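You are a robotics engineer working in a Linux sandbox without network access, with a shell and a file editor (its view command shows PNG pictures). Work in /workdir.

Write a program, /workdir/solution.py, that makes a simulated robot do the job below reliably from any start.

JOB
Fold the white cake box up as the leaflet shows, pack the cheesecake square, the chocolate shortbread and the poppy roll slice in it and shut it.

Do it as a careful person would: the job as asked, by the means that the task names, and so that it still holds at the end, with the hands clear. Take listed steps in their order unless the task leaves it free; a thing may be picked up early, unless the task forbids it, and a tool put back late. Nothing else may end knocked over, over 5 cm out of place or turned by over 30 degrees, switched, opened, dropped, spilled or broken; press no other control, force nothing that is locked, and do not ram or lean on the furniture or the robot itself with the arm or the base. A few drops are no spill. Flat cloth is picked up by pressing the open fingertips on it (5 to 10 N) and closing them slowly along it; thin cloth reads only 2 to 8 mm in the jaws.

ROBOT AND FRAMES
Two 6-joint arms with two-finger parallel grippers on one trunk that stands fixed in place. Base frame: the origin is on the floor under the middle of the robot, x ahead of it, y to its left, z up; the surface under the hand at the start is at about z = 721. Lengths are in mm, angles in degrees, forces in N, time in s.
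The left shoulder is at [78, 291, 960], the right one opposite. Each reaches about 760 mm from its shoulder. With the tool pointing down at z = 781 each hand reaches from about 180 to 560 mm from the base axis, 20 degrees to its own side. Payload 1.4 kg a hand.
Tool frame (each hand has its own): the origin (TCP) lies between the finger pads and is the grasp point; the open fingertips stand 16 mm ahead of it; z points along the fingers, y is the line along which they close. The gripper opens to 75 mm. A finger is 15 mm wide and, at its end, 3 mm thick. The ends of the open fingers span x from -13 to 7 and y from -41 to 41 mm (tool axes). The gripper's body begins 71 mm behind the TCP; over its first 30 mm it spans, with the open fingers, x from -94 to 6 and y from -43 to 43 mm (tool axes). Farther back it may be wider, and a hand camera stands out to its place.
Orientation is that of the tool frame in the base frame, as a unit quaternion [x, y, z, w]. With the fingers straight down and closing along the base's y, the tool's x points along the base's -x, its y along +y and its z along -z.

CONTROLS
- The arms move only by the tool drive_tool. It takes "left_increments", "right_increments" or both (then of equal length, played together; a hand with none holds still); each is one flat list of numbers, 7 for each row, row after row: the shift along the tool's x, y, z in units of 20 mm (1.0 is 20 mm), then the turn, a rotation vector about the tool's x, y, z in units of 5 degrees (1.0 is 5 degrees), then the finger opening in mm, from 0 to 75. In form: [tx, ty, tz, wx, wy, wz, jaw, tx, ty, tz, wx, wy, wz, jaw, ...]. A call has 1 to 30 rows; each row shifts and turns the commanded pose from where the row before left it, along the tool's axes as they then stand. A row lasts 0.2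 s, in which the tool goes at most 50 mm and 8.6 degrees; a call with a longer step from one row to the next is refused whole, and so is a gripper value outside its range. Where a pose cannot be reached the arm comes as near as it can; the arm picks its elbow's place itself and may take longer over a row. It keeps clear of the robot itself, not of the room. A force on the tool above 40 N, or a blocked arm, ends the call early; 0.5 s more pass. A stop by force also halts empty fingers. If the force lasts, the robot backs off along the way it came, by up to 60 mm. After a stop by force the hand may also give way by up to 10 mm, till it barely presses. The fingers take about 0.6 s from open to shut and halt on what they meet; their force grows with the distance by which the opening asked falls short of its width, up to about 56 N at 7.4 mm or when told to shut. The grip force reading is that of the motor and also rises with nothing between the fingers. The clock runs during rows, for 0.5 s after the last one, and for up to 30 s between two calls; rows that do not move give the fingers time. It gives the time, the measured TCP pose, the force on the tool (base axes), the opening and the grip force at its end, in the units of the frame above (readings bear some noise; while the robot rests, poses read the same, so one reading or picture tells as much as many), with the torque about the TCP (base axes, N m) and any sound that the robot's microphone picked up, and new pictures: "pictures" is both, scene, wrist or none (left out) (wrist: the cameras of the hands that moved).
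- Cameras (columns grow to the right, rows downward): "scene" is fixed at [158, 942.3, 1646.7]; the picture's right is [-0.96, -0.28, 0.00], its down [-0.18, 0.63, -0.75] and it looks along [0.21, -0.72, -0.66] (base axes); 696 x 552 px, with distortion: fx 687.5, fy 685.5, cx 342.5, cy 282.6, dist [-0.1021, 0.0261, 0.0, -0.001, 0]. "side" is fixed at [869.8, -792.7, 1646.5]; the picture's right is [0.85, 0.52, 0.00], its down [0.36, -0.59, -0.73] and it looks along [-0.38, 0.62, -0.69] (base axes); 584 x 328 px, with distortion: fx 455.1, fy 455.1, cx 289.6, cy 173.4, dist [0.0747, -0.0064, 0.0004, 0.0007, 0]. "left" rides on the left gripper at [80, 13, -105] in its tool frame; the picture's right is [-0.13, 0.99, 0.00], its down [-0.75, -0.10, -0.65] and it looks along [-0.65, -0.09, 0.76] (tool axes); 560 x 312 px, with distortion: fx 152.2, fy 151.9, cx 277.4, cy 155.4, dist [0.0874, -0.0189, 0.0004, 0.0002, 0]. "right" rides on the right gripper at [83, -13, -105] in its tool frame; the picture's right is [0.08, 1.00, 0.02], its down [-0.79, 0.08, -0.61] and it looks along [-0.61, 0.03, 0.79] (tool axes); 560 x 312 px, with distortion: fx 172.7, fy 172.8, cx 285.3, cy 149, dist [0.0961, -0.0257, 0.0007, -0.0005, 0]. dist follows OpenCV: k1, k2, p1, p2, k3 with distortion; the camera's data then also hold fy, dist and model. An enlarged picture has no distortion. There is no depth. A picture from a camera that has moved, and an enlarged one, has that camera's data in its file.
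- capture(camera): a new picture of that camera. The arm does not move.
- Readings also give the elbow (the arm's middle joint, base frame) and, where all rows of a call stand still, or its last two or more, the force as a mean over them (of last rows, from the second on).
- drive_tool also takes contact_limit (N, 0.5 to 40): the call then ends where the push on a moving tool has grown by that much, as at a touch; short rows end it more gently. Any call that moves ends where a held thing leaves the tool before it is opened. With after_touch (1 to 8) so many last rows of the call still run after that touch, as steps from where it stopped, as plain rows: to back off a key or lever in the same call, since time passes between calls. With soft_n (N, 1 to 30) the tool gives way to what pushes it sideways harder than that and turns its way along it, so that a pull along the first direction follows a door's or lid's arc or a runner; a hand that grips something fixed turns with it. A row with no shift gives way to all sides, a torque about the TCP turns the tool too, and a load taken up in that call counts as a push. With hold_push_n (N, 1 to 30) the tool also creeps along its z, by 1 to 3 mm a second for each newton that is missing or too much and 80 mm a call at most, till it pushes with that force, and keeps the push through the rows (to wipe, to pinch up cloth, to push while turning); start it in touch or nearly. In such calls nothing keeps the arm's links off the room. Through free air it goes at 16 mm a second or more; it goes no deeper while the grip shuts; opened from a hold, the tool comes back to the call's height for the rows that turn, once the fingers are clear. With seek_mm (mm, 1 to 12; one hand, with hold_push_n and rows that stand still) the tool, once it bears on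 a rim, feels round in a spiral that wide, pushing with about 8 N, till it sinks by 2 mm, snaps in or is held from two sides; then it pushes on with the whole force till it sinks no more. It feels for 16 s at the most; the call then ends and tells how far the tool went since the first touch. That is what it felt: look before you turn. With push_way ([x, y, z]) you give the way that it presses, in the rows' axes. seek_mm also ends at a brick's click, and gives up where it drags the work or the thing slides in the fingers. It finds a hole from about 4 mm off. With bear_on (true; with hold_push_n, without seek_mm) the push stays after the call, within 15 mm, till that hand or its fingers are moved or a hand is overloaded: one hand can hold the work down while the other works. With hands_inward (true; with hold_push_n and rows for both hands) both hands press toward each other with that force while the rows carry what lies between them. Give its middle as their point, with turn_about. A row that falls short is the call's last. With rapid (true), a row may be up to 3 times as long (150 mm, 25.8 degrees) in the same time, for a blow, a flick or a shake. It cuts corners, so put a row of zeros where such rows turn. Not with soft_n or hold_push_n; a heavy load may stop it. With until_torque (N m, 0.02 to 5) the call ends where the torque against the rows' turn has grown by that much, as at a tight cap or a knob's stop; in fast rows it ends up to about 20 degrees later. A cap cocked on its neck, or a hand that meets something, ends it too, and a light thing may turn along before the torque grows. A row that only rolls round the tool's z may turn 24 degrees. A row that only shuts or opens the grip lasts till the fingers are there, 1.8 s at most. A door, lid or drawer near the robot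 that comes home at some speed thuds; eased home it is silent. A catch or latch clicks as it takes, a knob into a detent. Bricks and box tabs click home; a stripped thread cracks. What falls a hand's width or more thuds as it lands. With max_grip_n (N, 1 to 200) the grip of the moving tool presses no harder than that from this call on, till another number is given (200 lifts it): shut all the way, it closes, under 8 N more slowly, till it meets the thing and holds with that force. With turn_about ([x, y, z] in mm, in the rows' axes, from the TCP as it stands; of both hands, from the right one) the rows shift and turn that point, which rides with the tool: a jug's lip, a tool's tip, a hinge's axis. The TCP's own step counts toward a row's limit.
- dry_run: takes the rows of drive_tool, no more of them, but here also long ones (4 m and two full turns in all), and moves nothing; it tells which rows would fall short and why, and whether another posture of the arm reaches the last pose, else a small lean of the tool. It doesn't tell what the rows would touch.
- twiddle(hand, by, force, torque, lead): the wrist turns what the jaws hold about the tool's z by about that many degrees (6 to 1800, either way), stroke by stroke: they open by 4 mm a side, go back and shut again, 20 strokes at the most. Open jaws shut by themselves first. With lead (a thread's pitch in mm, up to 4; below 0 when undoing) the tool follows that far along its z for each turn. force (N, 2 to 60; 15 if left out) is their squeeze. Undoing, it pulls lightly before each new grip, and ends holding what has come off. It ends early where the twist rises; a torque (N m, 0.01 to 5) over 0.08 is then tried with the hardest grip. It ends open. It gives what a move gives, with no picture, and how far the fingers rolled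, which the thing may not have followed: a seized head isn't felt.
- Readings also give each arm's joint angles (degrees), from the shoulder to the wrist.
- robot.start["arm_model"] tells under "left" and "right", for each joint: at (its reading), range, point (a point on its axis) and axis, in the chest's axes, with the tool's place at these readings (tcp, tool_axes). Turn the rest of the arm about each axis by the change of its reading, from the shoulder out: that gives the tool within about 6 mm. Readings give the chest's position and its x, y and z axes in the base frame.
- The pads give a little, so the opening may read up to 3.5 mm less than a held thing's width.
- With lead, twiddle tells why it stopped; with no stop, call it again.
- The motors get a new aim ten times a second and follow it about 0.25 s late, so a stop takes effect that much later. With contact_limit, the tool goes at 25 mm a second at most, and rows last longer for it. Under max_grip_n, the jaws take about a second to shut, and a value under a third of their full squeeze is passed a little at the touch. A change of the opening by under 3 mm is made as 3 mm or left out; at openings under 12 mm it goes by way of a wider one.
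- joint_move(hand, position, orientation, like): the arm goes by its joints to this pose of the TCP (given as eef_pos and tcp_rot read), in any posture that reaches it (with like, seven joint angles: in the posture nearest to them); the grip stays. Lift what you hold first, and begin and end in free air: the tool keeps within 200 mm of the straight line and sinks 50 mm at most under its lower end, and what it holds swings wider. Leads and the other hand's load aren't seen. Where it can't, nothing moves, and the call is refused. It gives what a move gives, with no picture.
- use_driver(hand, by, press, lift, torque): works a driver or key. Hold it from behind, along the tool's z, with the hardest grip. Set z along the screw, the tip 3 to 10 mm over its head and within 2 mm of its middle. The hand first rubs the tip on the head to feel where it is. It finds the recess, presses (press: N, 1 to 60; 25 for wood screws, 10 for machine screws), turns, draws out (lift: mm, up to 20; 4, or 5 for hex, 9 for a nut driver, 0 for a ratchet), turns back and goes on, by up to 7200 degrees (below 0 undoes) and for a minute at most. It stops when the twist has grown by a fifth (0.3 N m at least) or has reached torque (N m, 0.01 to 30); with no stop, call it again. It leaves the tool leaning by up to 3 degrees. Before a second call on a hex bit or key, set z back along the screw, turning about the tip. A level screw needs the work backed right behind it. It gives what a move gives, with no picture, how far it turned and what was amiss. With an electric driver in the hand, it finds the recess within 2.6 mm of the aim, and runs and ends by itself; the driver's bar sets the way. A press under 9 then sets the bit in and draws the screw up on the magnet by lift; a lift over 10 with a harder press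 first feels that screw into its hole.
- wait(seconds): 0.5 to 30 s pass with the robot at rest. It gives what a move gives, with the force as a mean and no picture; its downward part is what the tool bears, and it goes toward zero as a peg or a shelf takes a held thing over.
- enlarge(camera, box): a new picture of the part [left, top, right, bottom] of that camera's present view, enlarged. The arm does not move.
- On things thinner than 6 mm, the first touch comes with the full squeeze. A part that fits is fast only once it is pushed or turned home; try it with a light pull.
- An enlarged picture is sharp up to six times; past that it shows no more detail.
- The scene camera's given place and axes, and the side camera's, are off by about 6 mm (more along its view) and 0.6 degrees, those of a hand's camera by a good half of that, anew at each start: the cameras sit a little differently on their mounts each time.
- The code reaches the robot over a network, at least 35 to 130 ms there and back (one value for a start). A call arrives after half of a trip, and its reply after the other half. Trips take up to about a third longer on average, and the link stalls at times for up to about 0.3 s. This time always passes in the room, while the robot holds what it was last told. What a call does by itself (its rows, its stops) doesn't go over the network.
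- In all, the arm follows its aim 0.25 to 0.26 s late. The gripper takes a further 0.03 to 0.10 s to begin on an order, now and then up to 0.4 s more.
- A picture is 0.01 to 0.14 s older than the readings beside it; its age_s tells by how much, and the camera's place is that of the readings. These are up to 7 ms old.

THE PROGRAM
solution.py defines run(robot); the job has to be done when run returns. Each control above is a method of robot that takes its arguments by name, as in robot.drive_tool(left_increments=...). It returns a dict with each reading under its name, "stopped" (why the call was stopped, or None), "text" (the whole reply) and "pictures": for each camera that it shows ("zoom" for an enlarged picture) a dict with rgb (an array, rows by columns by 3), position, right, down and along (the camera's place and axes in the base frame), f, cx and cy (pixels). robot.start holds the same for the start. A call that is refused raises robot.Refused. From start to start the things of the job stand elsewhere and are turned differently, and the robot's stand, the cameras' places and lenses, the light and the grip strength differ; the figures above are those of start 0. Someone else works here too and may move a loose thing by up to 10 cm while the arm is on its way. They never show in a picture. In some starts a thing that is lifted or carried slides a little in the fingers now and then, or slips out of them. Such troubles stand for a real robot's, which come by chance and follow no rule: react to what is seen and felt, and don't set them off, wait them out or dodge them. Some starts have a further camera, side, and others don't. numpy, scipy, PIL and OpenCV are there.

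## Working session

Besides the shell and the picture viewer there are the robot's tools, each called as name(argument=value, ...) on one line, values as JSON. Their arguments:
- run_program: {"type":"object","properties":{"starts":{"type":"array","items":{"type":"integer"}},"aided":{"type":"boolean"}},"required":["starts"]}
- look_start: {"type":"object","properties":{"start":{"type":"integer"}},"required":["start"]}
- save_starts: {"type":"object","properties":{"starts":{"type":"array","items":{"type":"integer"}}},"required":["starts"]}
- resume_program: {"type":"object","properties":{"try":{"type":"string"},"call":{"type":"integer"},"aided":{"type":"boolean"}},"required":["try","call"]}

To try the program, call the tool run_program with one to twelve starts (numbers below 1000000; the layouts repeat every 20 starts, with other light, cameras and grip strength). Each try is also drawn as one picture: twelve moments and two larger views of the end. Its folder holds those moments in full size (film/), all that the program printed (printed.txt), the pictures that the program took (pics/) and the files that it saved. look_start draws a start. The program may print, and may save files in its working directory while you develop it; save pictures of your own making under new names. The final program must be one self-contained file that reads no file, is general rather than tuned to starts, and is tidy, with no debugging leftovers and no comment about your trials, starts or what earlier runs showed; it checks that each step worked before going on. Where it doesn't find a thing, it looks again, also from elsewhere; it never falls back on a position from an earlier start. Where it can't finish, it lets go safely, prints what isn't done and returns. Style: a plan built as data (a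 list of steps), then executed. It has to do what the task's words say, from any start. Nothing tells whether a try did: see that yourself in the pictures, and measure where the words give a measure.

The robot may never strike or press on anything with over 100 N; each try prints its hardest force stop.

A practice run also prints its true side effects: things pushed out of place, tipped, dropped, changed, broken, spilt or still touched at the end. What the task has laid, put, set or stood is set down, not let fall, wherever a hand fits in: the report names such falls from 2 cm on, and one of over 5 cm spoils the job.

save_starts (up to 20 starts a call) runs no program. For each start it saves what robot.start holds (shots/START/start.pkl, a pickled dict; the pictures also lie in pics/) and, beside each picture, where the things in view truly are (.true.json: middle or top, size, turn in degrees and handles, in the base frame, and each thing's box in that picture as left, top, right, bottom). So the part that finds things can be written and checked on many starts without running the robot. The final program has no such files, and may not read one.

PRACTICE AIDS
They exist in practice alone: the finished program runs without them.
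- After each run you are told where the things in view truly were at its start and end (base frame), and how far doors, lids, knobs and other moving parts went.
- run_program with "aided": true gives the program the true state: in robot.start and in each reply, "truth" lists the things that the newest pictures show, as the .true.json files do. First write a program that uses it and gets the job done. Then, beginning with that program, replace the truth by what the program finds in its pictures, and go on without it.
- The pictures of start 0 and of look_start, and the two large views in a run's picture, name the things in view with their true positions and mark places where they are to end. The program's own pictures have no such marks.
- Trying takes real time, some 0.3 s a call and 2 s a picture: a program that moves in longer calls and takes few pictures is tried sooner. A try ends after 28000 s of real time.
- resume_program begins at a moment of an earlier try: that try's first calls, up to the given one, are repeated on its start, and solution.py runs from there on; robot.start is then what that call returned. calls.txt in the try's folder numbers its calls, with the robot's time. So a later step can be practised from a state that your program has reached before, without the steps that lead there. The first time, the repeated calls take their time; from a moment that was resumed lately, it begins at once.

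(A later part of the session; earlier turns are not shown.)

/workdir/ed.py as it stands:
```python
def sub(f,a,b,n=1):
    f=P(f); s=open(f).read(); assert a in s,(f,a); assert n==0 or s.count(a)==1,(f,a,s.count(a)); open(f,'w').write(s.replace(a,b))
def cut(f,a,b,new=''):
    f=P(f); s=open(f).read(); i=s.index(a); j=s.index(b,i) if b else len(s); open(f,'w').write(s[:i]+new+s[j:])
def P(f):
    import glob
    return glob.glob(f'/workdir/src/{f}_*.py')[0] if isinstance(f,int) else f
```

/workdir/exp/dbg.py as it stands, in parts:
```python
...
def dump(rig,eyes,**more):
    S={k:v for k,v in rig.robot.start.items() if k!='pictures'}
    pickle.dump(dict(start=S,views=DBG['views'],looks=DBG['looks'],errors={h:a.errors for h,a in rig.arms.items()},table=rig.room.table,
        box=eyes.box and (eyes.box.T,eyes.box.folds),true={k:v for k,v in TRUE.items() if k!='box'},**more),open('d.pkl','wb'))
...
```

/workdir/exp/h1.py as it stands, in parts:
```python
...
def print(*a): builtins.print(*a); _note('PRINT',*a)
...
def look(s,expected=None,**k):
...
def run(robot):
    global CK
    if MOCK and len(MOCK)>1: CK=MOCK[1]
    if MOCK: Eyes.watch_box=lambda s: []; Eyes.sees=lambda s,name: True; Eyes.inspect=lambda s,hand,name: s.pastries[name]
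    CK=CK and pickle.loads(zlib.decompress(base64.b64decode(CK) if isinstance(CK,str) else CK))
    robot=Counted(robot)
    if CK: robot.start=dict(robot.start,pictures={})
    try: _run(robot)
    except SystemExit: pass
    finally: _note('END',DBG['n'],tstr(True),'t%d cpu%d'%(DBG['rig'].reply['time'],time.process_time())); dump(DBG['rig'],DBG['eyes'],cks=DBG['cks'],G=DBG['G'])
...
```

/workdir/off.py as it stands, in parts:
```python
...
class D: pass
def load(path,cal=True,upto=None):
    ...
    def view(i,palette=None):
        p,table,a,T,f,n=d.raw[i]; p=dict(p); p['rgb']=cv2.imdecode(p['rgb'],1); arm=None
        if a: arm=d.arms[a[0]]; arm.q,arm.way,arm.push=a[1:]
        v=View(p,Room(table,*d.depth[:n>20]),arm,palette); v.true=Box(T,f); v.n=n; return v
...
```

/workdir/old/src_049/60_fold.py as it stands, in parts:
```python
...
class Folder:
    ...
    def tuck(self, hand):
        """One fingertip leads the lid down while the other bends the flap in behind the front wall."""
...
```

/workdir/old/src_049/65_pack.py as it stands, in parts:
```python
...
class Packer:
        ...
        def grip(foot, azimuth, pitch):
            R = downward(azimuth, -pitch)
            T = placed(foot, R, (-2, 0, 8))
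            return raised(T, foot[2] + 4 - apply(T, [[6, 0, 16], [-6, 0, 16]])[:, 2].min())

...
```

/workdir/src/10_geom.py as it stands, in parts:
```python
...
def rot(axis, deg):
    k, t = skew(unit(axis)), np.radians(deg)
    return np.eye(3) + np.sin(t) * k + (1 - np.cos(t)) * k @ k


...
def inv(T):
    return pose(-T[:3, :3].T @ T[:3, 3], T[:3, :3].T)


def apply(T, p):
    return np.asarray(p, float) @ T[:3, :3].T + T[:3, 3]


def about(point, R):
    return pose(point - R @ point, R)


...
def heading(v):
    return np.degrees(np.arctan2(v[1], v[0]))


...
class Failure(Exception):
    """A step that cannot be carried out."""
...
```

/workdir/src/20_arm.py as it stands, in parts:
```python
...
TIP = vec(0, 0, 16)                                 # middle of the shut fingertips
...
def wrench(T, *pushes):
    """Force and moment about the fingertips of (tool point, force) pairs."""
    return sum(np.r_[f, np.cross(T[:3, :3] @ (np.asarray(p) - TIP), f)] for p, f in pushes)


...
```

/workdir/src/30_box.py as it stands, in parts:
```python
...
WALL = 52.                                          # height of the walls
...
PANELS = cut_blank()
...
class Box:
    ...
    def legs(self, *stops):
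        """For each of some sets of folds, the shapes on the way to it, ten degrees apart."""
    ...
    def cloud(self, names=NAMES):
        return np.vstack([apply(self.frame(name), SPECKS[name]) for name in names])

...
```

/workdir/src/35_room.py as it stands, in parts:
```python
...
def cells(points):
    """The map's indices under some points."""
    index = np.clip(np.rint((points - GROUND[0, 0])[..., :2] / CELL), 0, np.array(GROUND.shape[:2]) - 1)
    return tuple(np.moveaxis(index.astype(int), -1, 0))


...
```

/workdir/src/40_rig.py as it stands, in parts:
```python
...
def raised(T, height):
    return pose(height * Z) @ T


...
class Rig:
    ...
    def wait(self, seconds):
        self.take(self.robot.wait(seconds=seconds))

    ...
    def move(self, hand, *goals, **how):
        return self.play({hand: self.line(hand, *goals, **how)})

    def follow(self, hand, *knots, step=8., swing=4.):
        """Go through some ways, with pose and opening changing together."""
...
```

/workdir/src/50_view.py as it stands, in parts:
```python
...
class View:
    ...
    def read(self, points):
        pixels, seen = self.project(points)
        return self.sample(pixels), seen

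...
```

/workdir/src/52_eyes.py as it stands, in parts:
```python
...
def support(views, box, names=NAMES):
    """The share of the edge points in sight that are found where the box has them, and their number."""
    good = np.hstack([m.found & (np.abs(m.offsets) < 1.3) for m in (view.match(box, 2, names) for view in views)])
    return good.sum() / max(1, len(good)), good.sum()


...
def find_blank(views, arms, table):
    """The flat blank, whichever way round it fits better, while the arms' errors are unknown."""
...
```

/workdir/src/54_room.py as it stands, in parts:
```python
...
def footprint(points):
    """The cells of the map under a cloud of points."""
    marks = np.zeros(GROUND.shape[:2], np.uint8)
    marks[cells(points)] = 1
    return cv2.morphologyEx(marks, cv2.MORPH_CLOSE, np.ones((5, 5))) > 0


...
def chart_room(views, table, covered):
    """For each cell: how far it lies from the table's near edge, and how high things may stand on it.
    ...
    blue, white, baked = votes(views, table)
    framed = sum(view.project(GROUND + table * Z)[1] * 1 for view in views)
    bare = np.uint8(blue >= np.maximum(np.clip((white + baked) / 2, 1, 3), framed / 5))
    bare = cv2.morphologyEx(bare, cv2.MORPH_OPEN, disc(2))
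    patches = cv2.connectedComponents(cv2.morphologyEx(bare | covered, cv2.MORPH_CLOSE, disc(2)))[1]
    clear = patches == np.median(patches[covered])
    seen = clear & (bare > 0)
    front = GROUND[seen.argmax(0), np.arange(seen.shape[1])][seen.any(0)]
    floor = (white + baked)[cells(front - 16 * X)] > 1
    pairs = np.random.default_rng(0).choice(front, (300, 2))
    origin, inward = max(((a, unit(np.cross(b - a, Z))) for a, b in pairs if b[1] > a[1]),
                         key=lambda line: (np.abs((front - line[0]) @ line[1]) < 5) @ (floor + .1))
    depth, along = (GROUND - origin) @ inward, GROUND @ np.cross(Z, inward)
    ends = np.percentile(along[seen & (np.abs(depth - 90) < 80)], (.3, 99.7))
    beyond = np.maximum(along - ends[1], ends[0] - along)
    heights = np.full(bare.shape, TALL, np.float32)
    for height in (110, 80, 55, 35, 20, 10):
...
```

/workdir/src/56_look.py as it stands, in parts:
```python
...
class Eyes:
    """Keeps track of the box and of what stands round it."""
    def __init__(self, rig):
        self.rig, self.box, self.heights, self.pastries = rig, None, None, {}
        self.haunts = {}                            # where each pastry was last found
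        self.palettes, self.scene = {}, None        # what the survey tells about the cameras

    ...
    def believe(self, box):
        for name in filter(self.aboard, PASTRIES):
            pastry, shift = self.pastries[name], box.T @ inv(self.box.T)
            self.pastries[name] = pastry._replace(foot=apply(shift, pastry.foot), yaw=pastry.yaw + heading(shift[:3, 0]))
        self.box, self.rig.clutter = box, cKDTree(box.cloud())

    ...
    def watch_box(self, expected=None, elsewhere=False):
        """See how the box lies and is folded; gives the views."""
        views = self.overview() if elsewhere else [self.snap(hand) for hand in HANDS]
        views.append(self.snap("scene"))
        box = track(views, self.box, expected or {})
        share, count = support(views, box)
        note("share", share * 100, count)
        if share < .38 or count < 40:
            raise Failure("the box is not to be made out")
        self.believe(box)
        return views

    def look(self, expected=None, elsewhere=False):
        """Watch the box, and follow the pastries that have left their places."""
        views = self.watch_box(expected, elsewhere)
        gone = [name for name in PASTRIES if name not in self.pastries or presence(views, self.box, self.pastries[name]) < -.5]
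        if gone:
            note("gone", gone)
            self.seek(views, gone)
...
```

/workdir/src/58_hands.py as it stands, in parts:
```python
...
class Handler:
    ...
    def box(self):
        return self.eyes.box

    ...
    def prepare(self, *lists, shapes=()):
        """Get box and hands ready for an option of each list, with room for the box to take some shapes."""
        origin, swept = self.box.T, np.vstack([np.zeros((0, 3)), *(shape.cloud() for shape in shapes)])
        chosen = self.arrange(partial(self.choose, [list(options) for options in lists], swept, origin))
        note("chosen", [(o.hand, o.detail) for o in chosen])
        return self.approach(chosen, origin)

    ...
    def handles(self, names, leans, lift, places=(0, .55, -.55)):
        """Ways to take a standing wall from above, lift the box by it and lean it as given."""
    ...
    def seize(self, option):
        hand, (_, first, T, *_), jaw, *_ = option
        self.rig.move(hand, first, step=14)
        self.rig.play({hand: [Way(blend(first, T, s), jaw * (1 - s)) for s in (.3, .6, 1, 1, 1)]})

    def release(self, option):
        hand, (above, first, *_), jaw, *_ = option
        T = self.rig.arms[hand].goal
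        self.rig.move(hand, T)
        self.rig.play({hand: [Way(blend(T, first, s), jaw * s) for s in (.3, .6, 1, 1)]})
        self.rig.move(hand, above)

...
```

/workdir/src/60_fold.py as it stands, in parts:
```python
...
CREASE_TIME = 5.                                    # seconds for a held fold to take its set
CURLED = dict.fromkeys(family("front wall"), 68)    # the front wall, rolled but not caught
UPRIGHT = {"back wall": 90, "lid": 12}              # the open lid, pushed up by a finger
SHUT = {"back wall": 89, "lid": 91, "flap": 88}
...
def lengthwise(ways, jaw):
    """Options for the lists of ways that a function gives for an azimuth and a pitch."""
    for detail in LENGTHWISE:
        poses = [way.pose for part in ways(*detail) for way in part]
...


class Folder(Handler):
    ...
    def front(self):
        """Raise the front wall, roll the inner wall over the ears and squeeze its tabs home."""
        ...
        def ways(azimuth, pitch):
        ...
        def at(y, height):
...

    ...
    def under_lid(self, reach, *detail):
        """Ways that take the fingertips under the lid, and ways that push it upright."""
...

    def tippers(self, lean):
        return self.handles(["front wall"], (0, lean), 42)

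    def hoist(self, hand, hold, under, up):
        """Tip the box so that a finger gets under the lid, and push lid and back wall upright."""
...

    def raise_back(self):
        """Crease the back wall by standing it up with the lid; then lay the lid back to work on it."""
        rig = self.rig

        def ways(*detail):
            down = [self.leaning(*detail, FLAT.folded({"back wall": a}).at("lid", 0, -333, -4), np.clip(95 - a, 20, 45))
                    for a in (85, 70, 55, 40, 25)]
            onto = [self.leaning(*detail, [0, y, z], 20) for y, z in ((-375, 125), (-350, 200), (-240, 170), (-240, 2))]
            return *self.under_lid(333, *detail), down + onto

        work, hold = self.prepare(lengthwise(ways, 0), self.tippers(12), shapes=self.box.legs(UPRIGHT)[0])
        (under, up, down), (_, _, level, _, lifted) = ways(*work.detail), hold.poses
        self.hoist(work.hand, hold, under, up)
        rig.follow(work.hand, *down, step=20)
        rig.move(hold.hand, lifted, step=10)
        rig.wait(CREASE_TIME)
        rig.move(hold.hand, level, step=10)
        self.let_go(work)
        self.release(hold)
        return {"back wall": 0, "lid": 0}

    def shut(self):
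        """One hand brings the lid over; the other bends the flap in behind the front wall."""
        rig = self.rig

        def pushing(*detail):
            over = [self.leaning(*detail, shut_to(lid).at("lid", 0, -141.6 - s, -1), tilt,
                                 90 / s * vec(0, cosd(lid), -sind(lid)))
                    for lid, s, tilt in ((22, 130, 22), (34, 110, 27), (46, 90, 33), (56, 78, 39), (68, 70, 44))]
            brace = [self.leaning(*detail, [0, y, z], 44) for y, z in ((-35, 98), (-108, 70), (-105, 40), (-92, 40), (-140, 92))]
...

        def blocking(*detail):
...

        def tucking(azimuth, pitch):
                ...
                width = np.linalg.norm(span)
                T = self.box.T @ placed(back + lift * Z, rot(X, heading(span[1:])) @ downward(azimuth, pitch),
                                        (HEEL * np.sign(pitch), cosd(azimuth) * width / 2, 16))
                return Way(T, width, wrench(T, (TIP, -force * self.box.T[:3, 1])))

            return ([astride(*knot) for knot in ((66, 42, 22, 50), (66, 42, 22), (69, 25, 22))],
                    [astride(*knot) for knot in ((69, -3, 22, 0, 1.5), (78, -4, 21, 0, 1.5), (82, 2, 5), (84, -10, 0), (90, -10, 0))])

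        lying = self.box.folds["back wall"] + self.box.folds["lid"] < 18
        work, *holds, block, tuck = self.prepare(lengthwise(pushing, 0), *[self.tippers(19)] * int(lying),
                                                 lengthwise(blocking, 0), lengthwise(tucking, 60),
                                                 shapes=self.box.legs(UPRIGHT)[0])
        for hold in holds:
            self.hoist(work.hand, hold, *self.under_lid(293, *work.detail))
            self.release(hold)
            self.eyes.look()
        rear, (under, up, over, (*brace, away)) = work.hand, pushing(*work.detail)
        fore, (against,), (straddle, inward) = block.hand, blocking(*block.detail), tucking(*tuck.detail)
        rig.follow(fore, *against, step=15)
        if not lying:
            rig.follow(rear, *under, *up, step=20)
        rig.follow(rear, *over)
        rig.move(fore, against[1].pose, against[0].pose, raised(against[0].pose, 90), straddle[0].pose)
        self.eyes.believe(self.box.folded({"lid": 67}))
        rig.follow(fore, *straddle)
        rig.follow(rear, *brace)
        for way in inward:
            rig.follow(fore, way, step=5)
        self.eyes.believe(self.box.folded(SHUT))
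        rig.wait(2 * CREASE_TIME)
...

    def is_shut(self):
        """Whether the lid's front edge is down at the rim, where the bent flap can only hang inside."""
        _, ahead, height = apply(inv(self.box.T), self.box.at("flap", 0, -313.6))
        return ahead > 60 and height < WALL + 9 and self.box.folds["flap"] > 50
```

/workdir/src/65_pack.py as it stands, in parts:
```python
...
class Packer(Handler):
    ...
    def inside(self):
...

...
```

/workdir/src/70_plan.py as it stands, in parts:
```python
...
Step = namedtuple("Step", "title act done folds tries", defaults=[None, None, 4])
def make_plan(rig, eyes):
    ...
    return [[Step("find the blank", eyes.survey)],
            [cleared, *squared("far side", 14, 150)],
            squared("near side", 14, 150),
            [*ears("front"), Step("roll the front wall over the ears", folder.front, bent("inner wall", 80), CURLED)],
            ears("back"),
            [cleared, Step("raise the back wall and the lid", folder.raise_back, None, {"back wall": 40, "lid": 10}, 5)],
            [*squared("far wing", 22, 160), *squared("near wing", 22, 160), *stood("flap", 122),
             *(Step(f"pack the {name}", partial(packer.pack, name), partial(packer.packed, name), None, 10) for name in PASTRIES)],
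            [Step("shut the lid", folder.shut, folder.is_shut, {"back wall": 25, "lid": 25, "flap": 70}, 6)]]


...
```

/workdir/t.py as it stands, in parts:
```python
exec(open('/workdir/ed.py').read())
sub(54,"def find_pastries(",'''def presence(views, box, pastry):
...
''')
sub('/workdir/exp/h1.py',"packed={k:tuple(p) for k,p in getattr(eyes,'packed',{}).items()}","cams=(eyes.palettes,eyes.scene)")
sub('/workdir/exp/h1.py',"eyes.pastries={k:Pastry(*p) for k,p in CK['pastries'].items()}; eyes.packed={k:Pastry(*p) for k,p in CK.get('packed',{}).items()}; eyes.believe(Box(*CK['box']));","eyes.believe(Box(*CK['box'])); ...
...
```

View /workdir/pics/m.png

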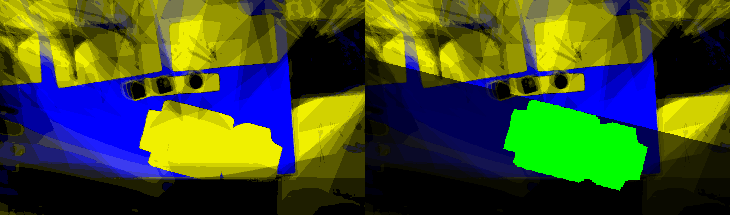

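```bash
cd /workdir; cat > t16.py <<'E'
from off import *
import os
def one(run):
  try:
    d=load('runs/'+run,False,0); arms=list(d.arms.values())
    k=4+sum(r[5]<=4 for r in d.raw[:4] if r[5]<=4); S=[d.view(i) for i in range(k)]
    b=find_blank(S,arms,721.); depth,h=chart_room(S,b.T[2,3]-.8,footprint(b.cloud()))
    return run,(round(float(depth[cells(b.T[:3,3])])),round(float(heading([depth[1,0]-depth[0,0],depth[0,1]-depth[0,0]]))))
  except Exception as e: return run,repr(e)[:60]
from multiprocessing import Pool
cv2.setNumThreads(1)
R=[r for r in sorted(os.listdir('runs')) if r[:3] in('060','063','064','067','069','071','079')]
pickle.dump(dict(Pool(2).map(one,R)),open(sys.argv[1],'wb'))
E
python3 t16.py /tmp/a.pkl
python3 - <<'E'
exec(open('/workdir/ed.py').read())
sub(54,'''    floor = (white + baked)''','''    front = front[~covered[cells(front - 16 * X)]]
    floor = (white + baked)''')
E
python3 t16.py /tmp/b.pkl; python3 - <<'E'
import pickle
a,b=[pickle.load(open(f'/tmp/{x}.pkl','rb')) for x in 'ab']
print(len(a),[(k,a[k],b[k]) for k in a if isinstance(b[k],str) or abs(a[k][0]-b[k][0])>6 or abs(a[k][1]-b[k][1])>2])
for n in range(20): print(n,[b[k] for k in b if int(k.split('start')[1])%20==n],end=' | ')
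E
grep -n "def legs" -A12 src/30_box.py
```

```text
57 [('063_start118', (-140, 4), (171, -10)), ('064_start136', (-136, -14), (155, 4)), ('069_start178', (-136, 4), (133, 6)), ('079_start216', (-141, -14), (139, 2))]
0 [(177, -11), (177, -11), (174, -11)] | 1 [(178, 6), (178, 6)] | 2 [(174, 13), (173, 13), (172, 13), (172, 13)] | 3 [(205, -15), (204, -14)] | 4 [(153, -9), (152, -9), (148, -9), (151, -9)] | 5 [(146, 39), (147, 39), (145, 39), (149, 39)] | 6 [(158, 6), (155, 6)] | 7 [(202, 2), (196, 1), (202, 3)] | 8 [(166, -7), (160, -8), (161, -8)] | 9 [(199, 14), (199, 14), (198, 14), (198, 14)] | 10 [(192, -15), (189, -12), (192, -15)] | 11 [(166, 5), (169, 6), (172, 6)] | 12 [(151, 7), (152, 7)] | 13 [(152, -13), (152, -13), (152, -13)] | 14 [(169, -5), (171, -5), (165, -4)] | 15 [(200, 14), (196, 15)] | 16 [(155, 4), (164, -2), (139, 2)] | 17 [(157, 6), (162, 6), (159, 6)] | 18 [(171, -10), (133, 6)] | 19 [(194, -1), (198, -1)] | 107:    def legs(self, *stops):
108-        """For each of some sets of folds, the shapes on the way to it, ten degrees apart."""
109-        legs, box = [], self
110-        for folds in stops:
111-            n = 1 + int(max(abs(angle - box.folds[name]) for name, angle in folds.items()) / 10)
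112-            legs.append([box.folded({name: box.folds[name] + k / n * (angle - box.folds[name])
113-                                     for name, angle in folds.items()}) for k in range(n + 1)])
114-            box = legs[-1][-1]
115-        return legs
116-
117-    def moved(self, T):
118-        return Box(T, self.folds)
119-
```

```bash
cd /workdir && diff -rq src old/src_074; python3 - <<'E'
exec(open('/workdir/ed.py').read())
cut(60,'    def tippers(self, lean):','    def raise_back(self):','''    def push_up(self, hand, hold, up):
        """Push lid and back wall upright from below, while the front wall is held down."""
        rig, level = self.rig, hold.poses[2]
        rig.move(hold.hand, level, swing=3, push=wrench(level, (TIP, -6 * Z)))
        rig.follow(hand, *up, step=20)
        rig.wait(CREASE_TIME)
        self.eyes.look(UPRIGHT)
        if self.box.folds["back wall"] < 70:
            raise Failure("the lid has not come up")

''')
sub(60,'''        """Crease the back wall by standing it up with the lid; then lay the lid back to work on it."""''',
'''        """Tip the box to get a finger under the lid and crease the back wall; then lay the lid back to work on it."""''')
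sub(60,'''        work, hold = self.prepare(lengthwise(ways, 0), self.tippers(12), shapes=self.box.legs(UPRIGHT)[0])
        (under, up, down), (_, _, level, _, lifted) = ways(*work.detail), hold.poses
        self.hoist(work.hand, hold, under, up)
''','''        work, hold = self.prepare(lengthwise(ways, 0), self.handles(["front wall"], (0, 12), 42), shapes=self.box.legs(UPRIGHT)[0])
        (under, up, down), (_, _, level, tipped, lifted) = ways(*work.detail), hold.poses
        self.seize(hold)
        rig.follow(work.hand, under[1], step=20)
        rig.move(hold.hand, tipped, swing=3)
        rig.follow(work.hand, under[2], up[0], step=15)
        self.push_up(work.hand, hold, up[1:])
''')
sub(60,'''    def shut(self):''','''    def lid_angle(self):
        return self.box.folds["back wall"] + self.box.folds["lid"]

    def lift_lid(self):
        """Swing the lid up by a wing so that it stays off the table; tipping the box would upset the pastries."""
        def swung(grip):
            arc = [about(self.box.at("base", *PANELS["back wall"].hinge), rot(self.box.T[:3, 0], -angle)) @ grip.poses[2]
                   for angle in (*range(10, 71, 10), 55, 40, 30)]
            return grip._replace(poses=[*grip.poses[:3], *arc, raised(arc[-1], 65)])

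        work, = self.prepare(map(swung, self.handles(["near wing", "far wing"], [-12], 0)), shapes=self.box.legs(UPRIGHT)[0])
        self.seize(work)
        self.rig.move(work.hand, *work.poses[3:-4])
        self.rig.wait(CREASE_TIME)
        self.rig.move(work.hand, *work.poses[-4:-1])
        self.release(work._replace(poses=work.poses[::-1]))
        return AJAR

    def shut(self):''')
cut(60,'        lying = self.box.folds','        rig.follow(rear, *over)','''        low = self.lid_angle() < 60
        work, *holds, block, tuck = self.prepare(lengthwise(pushing, 0), *[self.handles(["front wall"], [0], 0)] * int(low),
                                                 lengthwise(blocking, 0), lengthwise(tucking, 60),
                                                 shapes=self.box.legs(UPRIGHT)[0])
        for hold in holds:
            under, up = self.under_lid(293, *work.detail)
            self.seize(hold)
            self.push_up(work.hand, hold, under[1:] + up)
            self.release(hold)
            self.eyes.look()
        rear, (under, up, over, (*brace, away)) = work.hand, pushing(*work.detail)
        fore, (against,), (straddle, inward) = block.hand, blocking(*block.detail), tucking(*tuck.detail)
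        rig.follow(fore, *against, step=15)
        if not low:
            rig.follow(rear, *under, *up, step=20)
''')
sub(60,'''UPRIGHT = {''','''AJAR = {"back wall": 15, "lid": 5}                  # the open lid, just off the table
UPRIGHT = {''')
cut(60,'    def is_shut(self):',None,'''    def is_shut(self):
        """Whether the lid is seen with its front edge down at the rim, where the bent flap can only hang inside."""
        _, ahead, height = apply(inv(self.box.T), self.box.at("flap", 0, -313.6))
        return ahead > 60 and height < WALL + 9 and self.box.folds["flap"] > 50 and self.eyes.makes_out("lid")
''')
sub(56,'''        self.haunts = {}                            # where each pastry was last found
''','''        self.views, self.haunts = [], {}            # where the box was last seen from, and each pastry found
''')
sub(56,'''        self.believe(box)
        return views

''','''        self.believe(box)
        self.views = views
        return views

    def makes_out(self, name):
        """Whether one of the last views plainly shows a panel where it is taken to be."""
        return any(share > .65 and count > 15 for view in self.views for share, count in [support([view], self.box, [name])])

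''')
sub(70,'''            [Step("shut the lid", folder.shut''','''            [Step("lift the lid off the table", folder.lift_lid, lambda: folder.lid_angle() > 8, AJAR),
             Step("shut the lid", folder.shut''')
sub('/workdir/exp/h1.py',"Eyes.sees=lambda s,name: True;","Eyes.sees=Eyes.makes_out=lambda s,name: True;")
E
./mk 'calls=1500' && cat mall.py && time python3 mall.py 2>&1 | cut -c1-200
```

```text
Files src/54_room.py and old/src_074/54_room.py differ
import subprocess,sys,re,os
from concurrent.futures import ThreadPoolExecutor
def one(n):
    os.makedirs(f'/tmp/m{n}',exist_ok=True)
    r=subprocess.run(['python3','/workdir/mock.py',n],cwd=f'/tmp/m{n}',capture_output=True,text=True,env=dict(os.environ,OMP_NUM_THREADS='1',OPENBLAS_NUM_THREADS='1'))
    o=n+': '; st=''
    for l in open(f'/tmp/m{n}/log.txt'):
        w=l.split()
        if l[0]=='#': st=w[1][:3]+''.join(x[0].upper() for x in w[3:5])
        elif w[0]=='better': b=w[1]
        elif w[0]=='move': o+=f"{st}:{w[1]}>{b} "
        elif w[0]=='merit' and float(w[1])<8: o+=f'{st}={w[1]} '
        elif w[0]=='pack': o+=f'p{w[1][0]}{w[2][1:]}{w[4]} '
        elif w[0]=='aside': o+=' '.join(w)+' '
        elif w[0]=='PRINT' and w[1]=='Trouble': o+=st+'!'+l.split(':')[1].strip()[:25]+' '
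    return o+r.stdout.strip().split('\n')[-1]+r.stderr[-300:]
for s in ThreadPoolExecutor(2).map(one,sys.argv[1:] or sorted(os.listdir('/workdir/ck'),key=int)): print(s[:600],flush=True)
0: pl48,36 pl24,12 pr20,20 calls 361 sim 772 cpu 10
1: priNS:5.1>12.0 pl32,32 pr28,24 pr24,24 calls 373 sim 813 cpu 10
2: priNS:3.0>12.0 priNS:7.7>12.0 turNB:7.6>11.9 raiBW:3.0>7.0 raiBW:7.0>11.3 priNW:4.0>12.0 priFO:5.8>12.0 pl20,20 pl36,8 pl4,4 shuLC:3.0>10.0 calls 414 sim 862 cpu 24
3: raiBW:3.0>11.3 priFW:4.2>11.3 priNW:3.0>12.0 pl28,28 pr12,12 pr28,28 calls 390 sim 853 cpu 13
4: aside poppy roll slice right [ 500. -480. 727.] turFF:6.3>12.0 priNW:3.2>11.1 pl42,36 pr24,24 pr28,28 calls 392 sim 838 cpu 14
5: priNS:4.3>12.0 turFF:3.0>12.0 rolFW:3.0>12.0 turFB:3.0>12.0 priNW:3.0>11.8 priNW:3.0>12.0 priFO:5.5>12.0 pl28,28 pl28,12 pr50,40 lifLO:3.0>11.0 calls 424 sim 915 cpu 19
6: priNS:3.0>12.0 pl20,20 pl24,24 pr24,24 calls 372 sim 800 cpu 10
7: priNS:7.0>12.0 raiBW:5.0>11.2 priFW:6.8>12.0 priNW:3.0>12.0 pr16,16 pl20,20 pl28,28 calls 394 sim 849 cpu 12
8: priFS:7.9>12.0 priNS:3.0>12.0 turFB:3.0>12.0 pl36,36 pr12,12 pl48,40 calls 386 sim 842 cpu 11
9: priFS:4.6>11.8 priNS:3.0>12.0 turFF:3.1>12.0 turNF:3.0>12.0 turFB:3.0>12.0 turNB:3.0>8.8 raiBW:3.0>11.3 pacCS:3.0>11.7 pr40,36 pr32,8 pl40,40 lifLO:3.0>11.0 shuLC:3.0>10.0 calls 438 sim 914 cpu 43
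10: raiBW:3.0>11.3 priNW:3.0>12.0 priNW:5.5>12.0 priFO:7.9>12.0 pacCS:7.2>11.3 pl42,8 pacCS:3.0>11.4 pr40,28 pr36,36 calls 412 sim 888 cpu 16
11: priNS:3.0>11.6 raiBW:3.7>11.0 priNW:7.8>12.0 pl32,32 pl28,20 pr32,32 calls 385 sim 809 cpu 13
12: priNS:7.7>12.0 priNW:4.8>11.2 pl36,36 pl28,28 pr28,28 calls 375 sim 803 cpu 12
13: turFB:3.8>12.0 raiBW:7.0>10.8 priFW:5.5>11.2 priNW:3.0>12.0 priNW:3.0>12.0 priFO:5.5>12.0 pr16,16 pacCS:6.2>11.9 pr36,8 pl40,40 calls 419 sim 893 cpu 19
14: priNS:3.0>12.0 turNB:3.0>11.3 raiBW:3.0>9.8 priFW:4.7>12.0 priNW:3.0>11.7 priNW:6.8>9.3 pr4,4 pacCS:3.0>14.8 pr8,8 pl24,24 calls 421 sim 902 cpu 19
15: priNW:7.9>11.8 priNW:6.2>12.0 priFO:5.5>12.0 pr24,24 pl16,16 pl40,40 shuLC:3.0>10.0 calls 392 sim 843 cpu 14
16: priNS:3.0>11.6 pl20,20 pl24,12 pl32,32 calls 367 sim 802 cpu 11
17: turFB:3.2>12.0 raiBW:6.1>11.3 priNW:3.0>11.6 priFO:5.5>11.6 pacCS:3.0>11.4 pl46,36 pl36,12 pr32,32 calls 403 sim 869 cpu 15
18: priNS:3.0>11.8 turFF:6.0>11.0 priNW:3.0>12.0 pl36,36 pl20,16 pr24,24 calls 383 sim 806 cpu 12
19: priFS:5.0>12.0 priNS:3.0>11.3 raiBW:6.2>11.1 pl24,24 pr36,20 pr28,28 calls 382 sim 832 cpu 12
real	2m43.804s
user	4m59.360s
sys	0m13.914s
```

```bash
cd /workdir && ls && wc -l src/*
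```

```text
__pycache__
cal1.py
cal2.py
ck
d.pkl
ed.py
ev.py
exp
fing.py
fm.py
fp.py
grips.py
ident.py
ident2.py
last
latch.py
lg
log.txt
mall.py
mk
mkck.py
mkck2.py
mkck3.py
mkfinal
mock.py
mont.py
mos.py
off.py
old
pics
probe.pkl
rec.pkl
runs
seepics.py
sheen.py
shots
solution.py
src
st.py
st2.py
start0
summ.py
sv.py
sv2.py
t.py
t1.py
t10.py
t11.py
t12.py
t13.py
t14.py
t15.py
t16.py
t2.py
t3.py
t4.py
t5.py
t6.py
t7.py
t8.py
t9.py
topmap.py
tr.py
   126 src/10_geom.py
   186 src/20_arm.py
   147 src/30_box.py
    50 src/35_room.py
   216 src/40_rig.py
   130 src/50_view.py
   151 src/52_eyes.py
   154 src/54_room.py
   196 src/56_look.py
   245 src/58_hands.py
   384 src/60_fold.py
   209 src/65_pack.py
    93 src/70_plan.py
  2287 total
```

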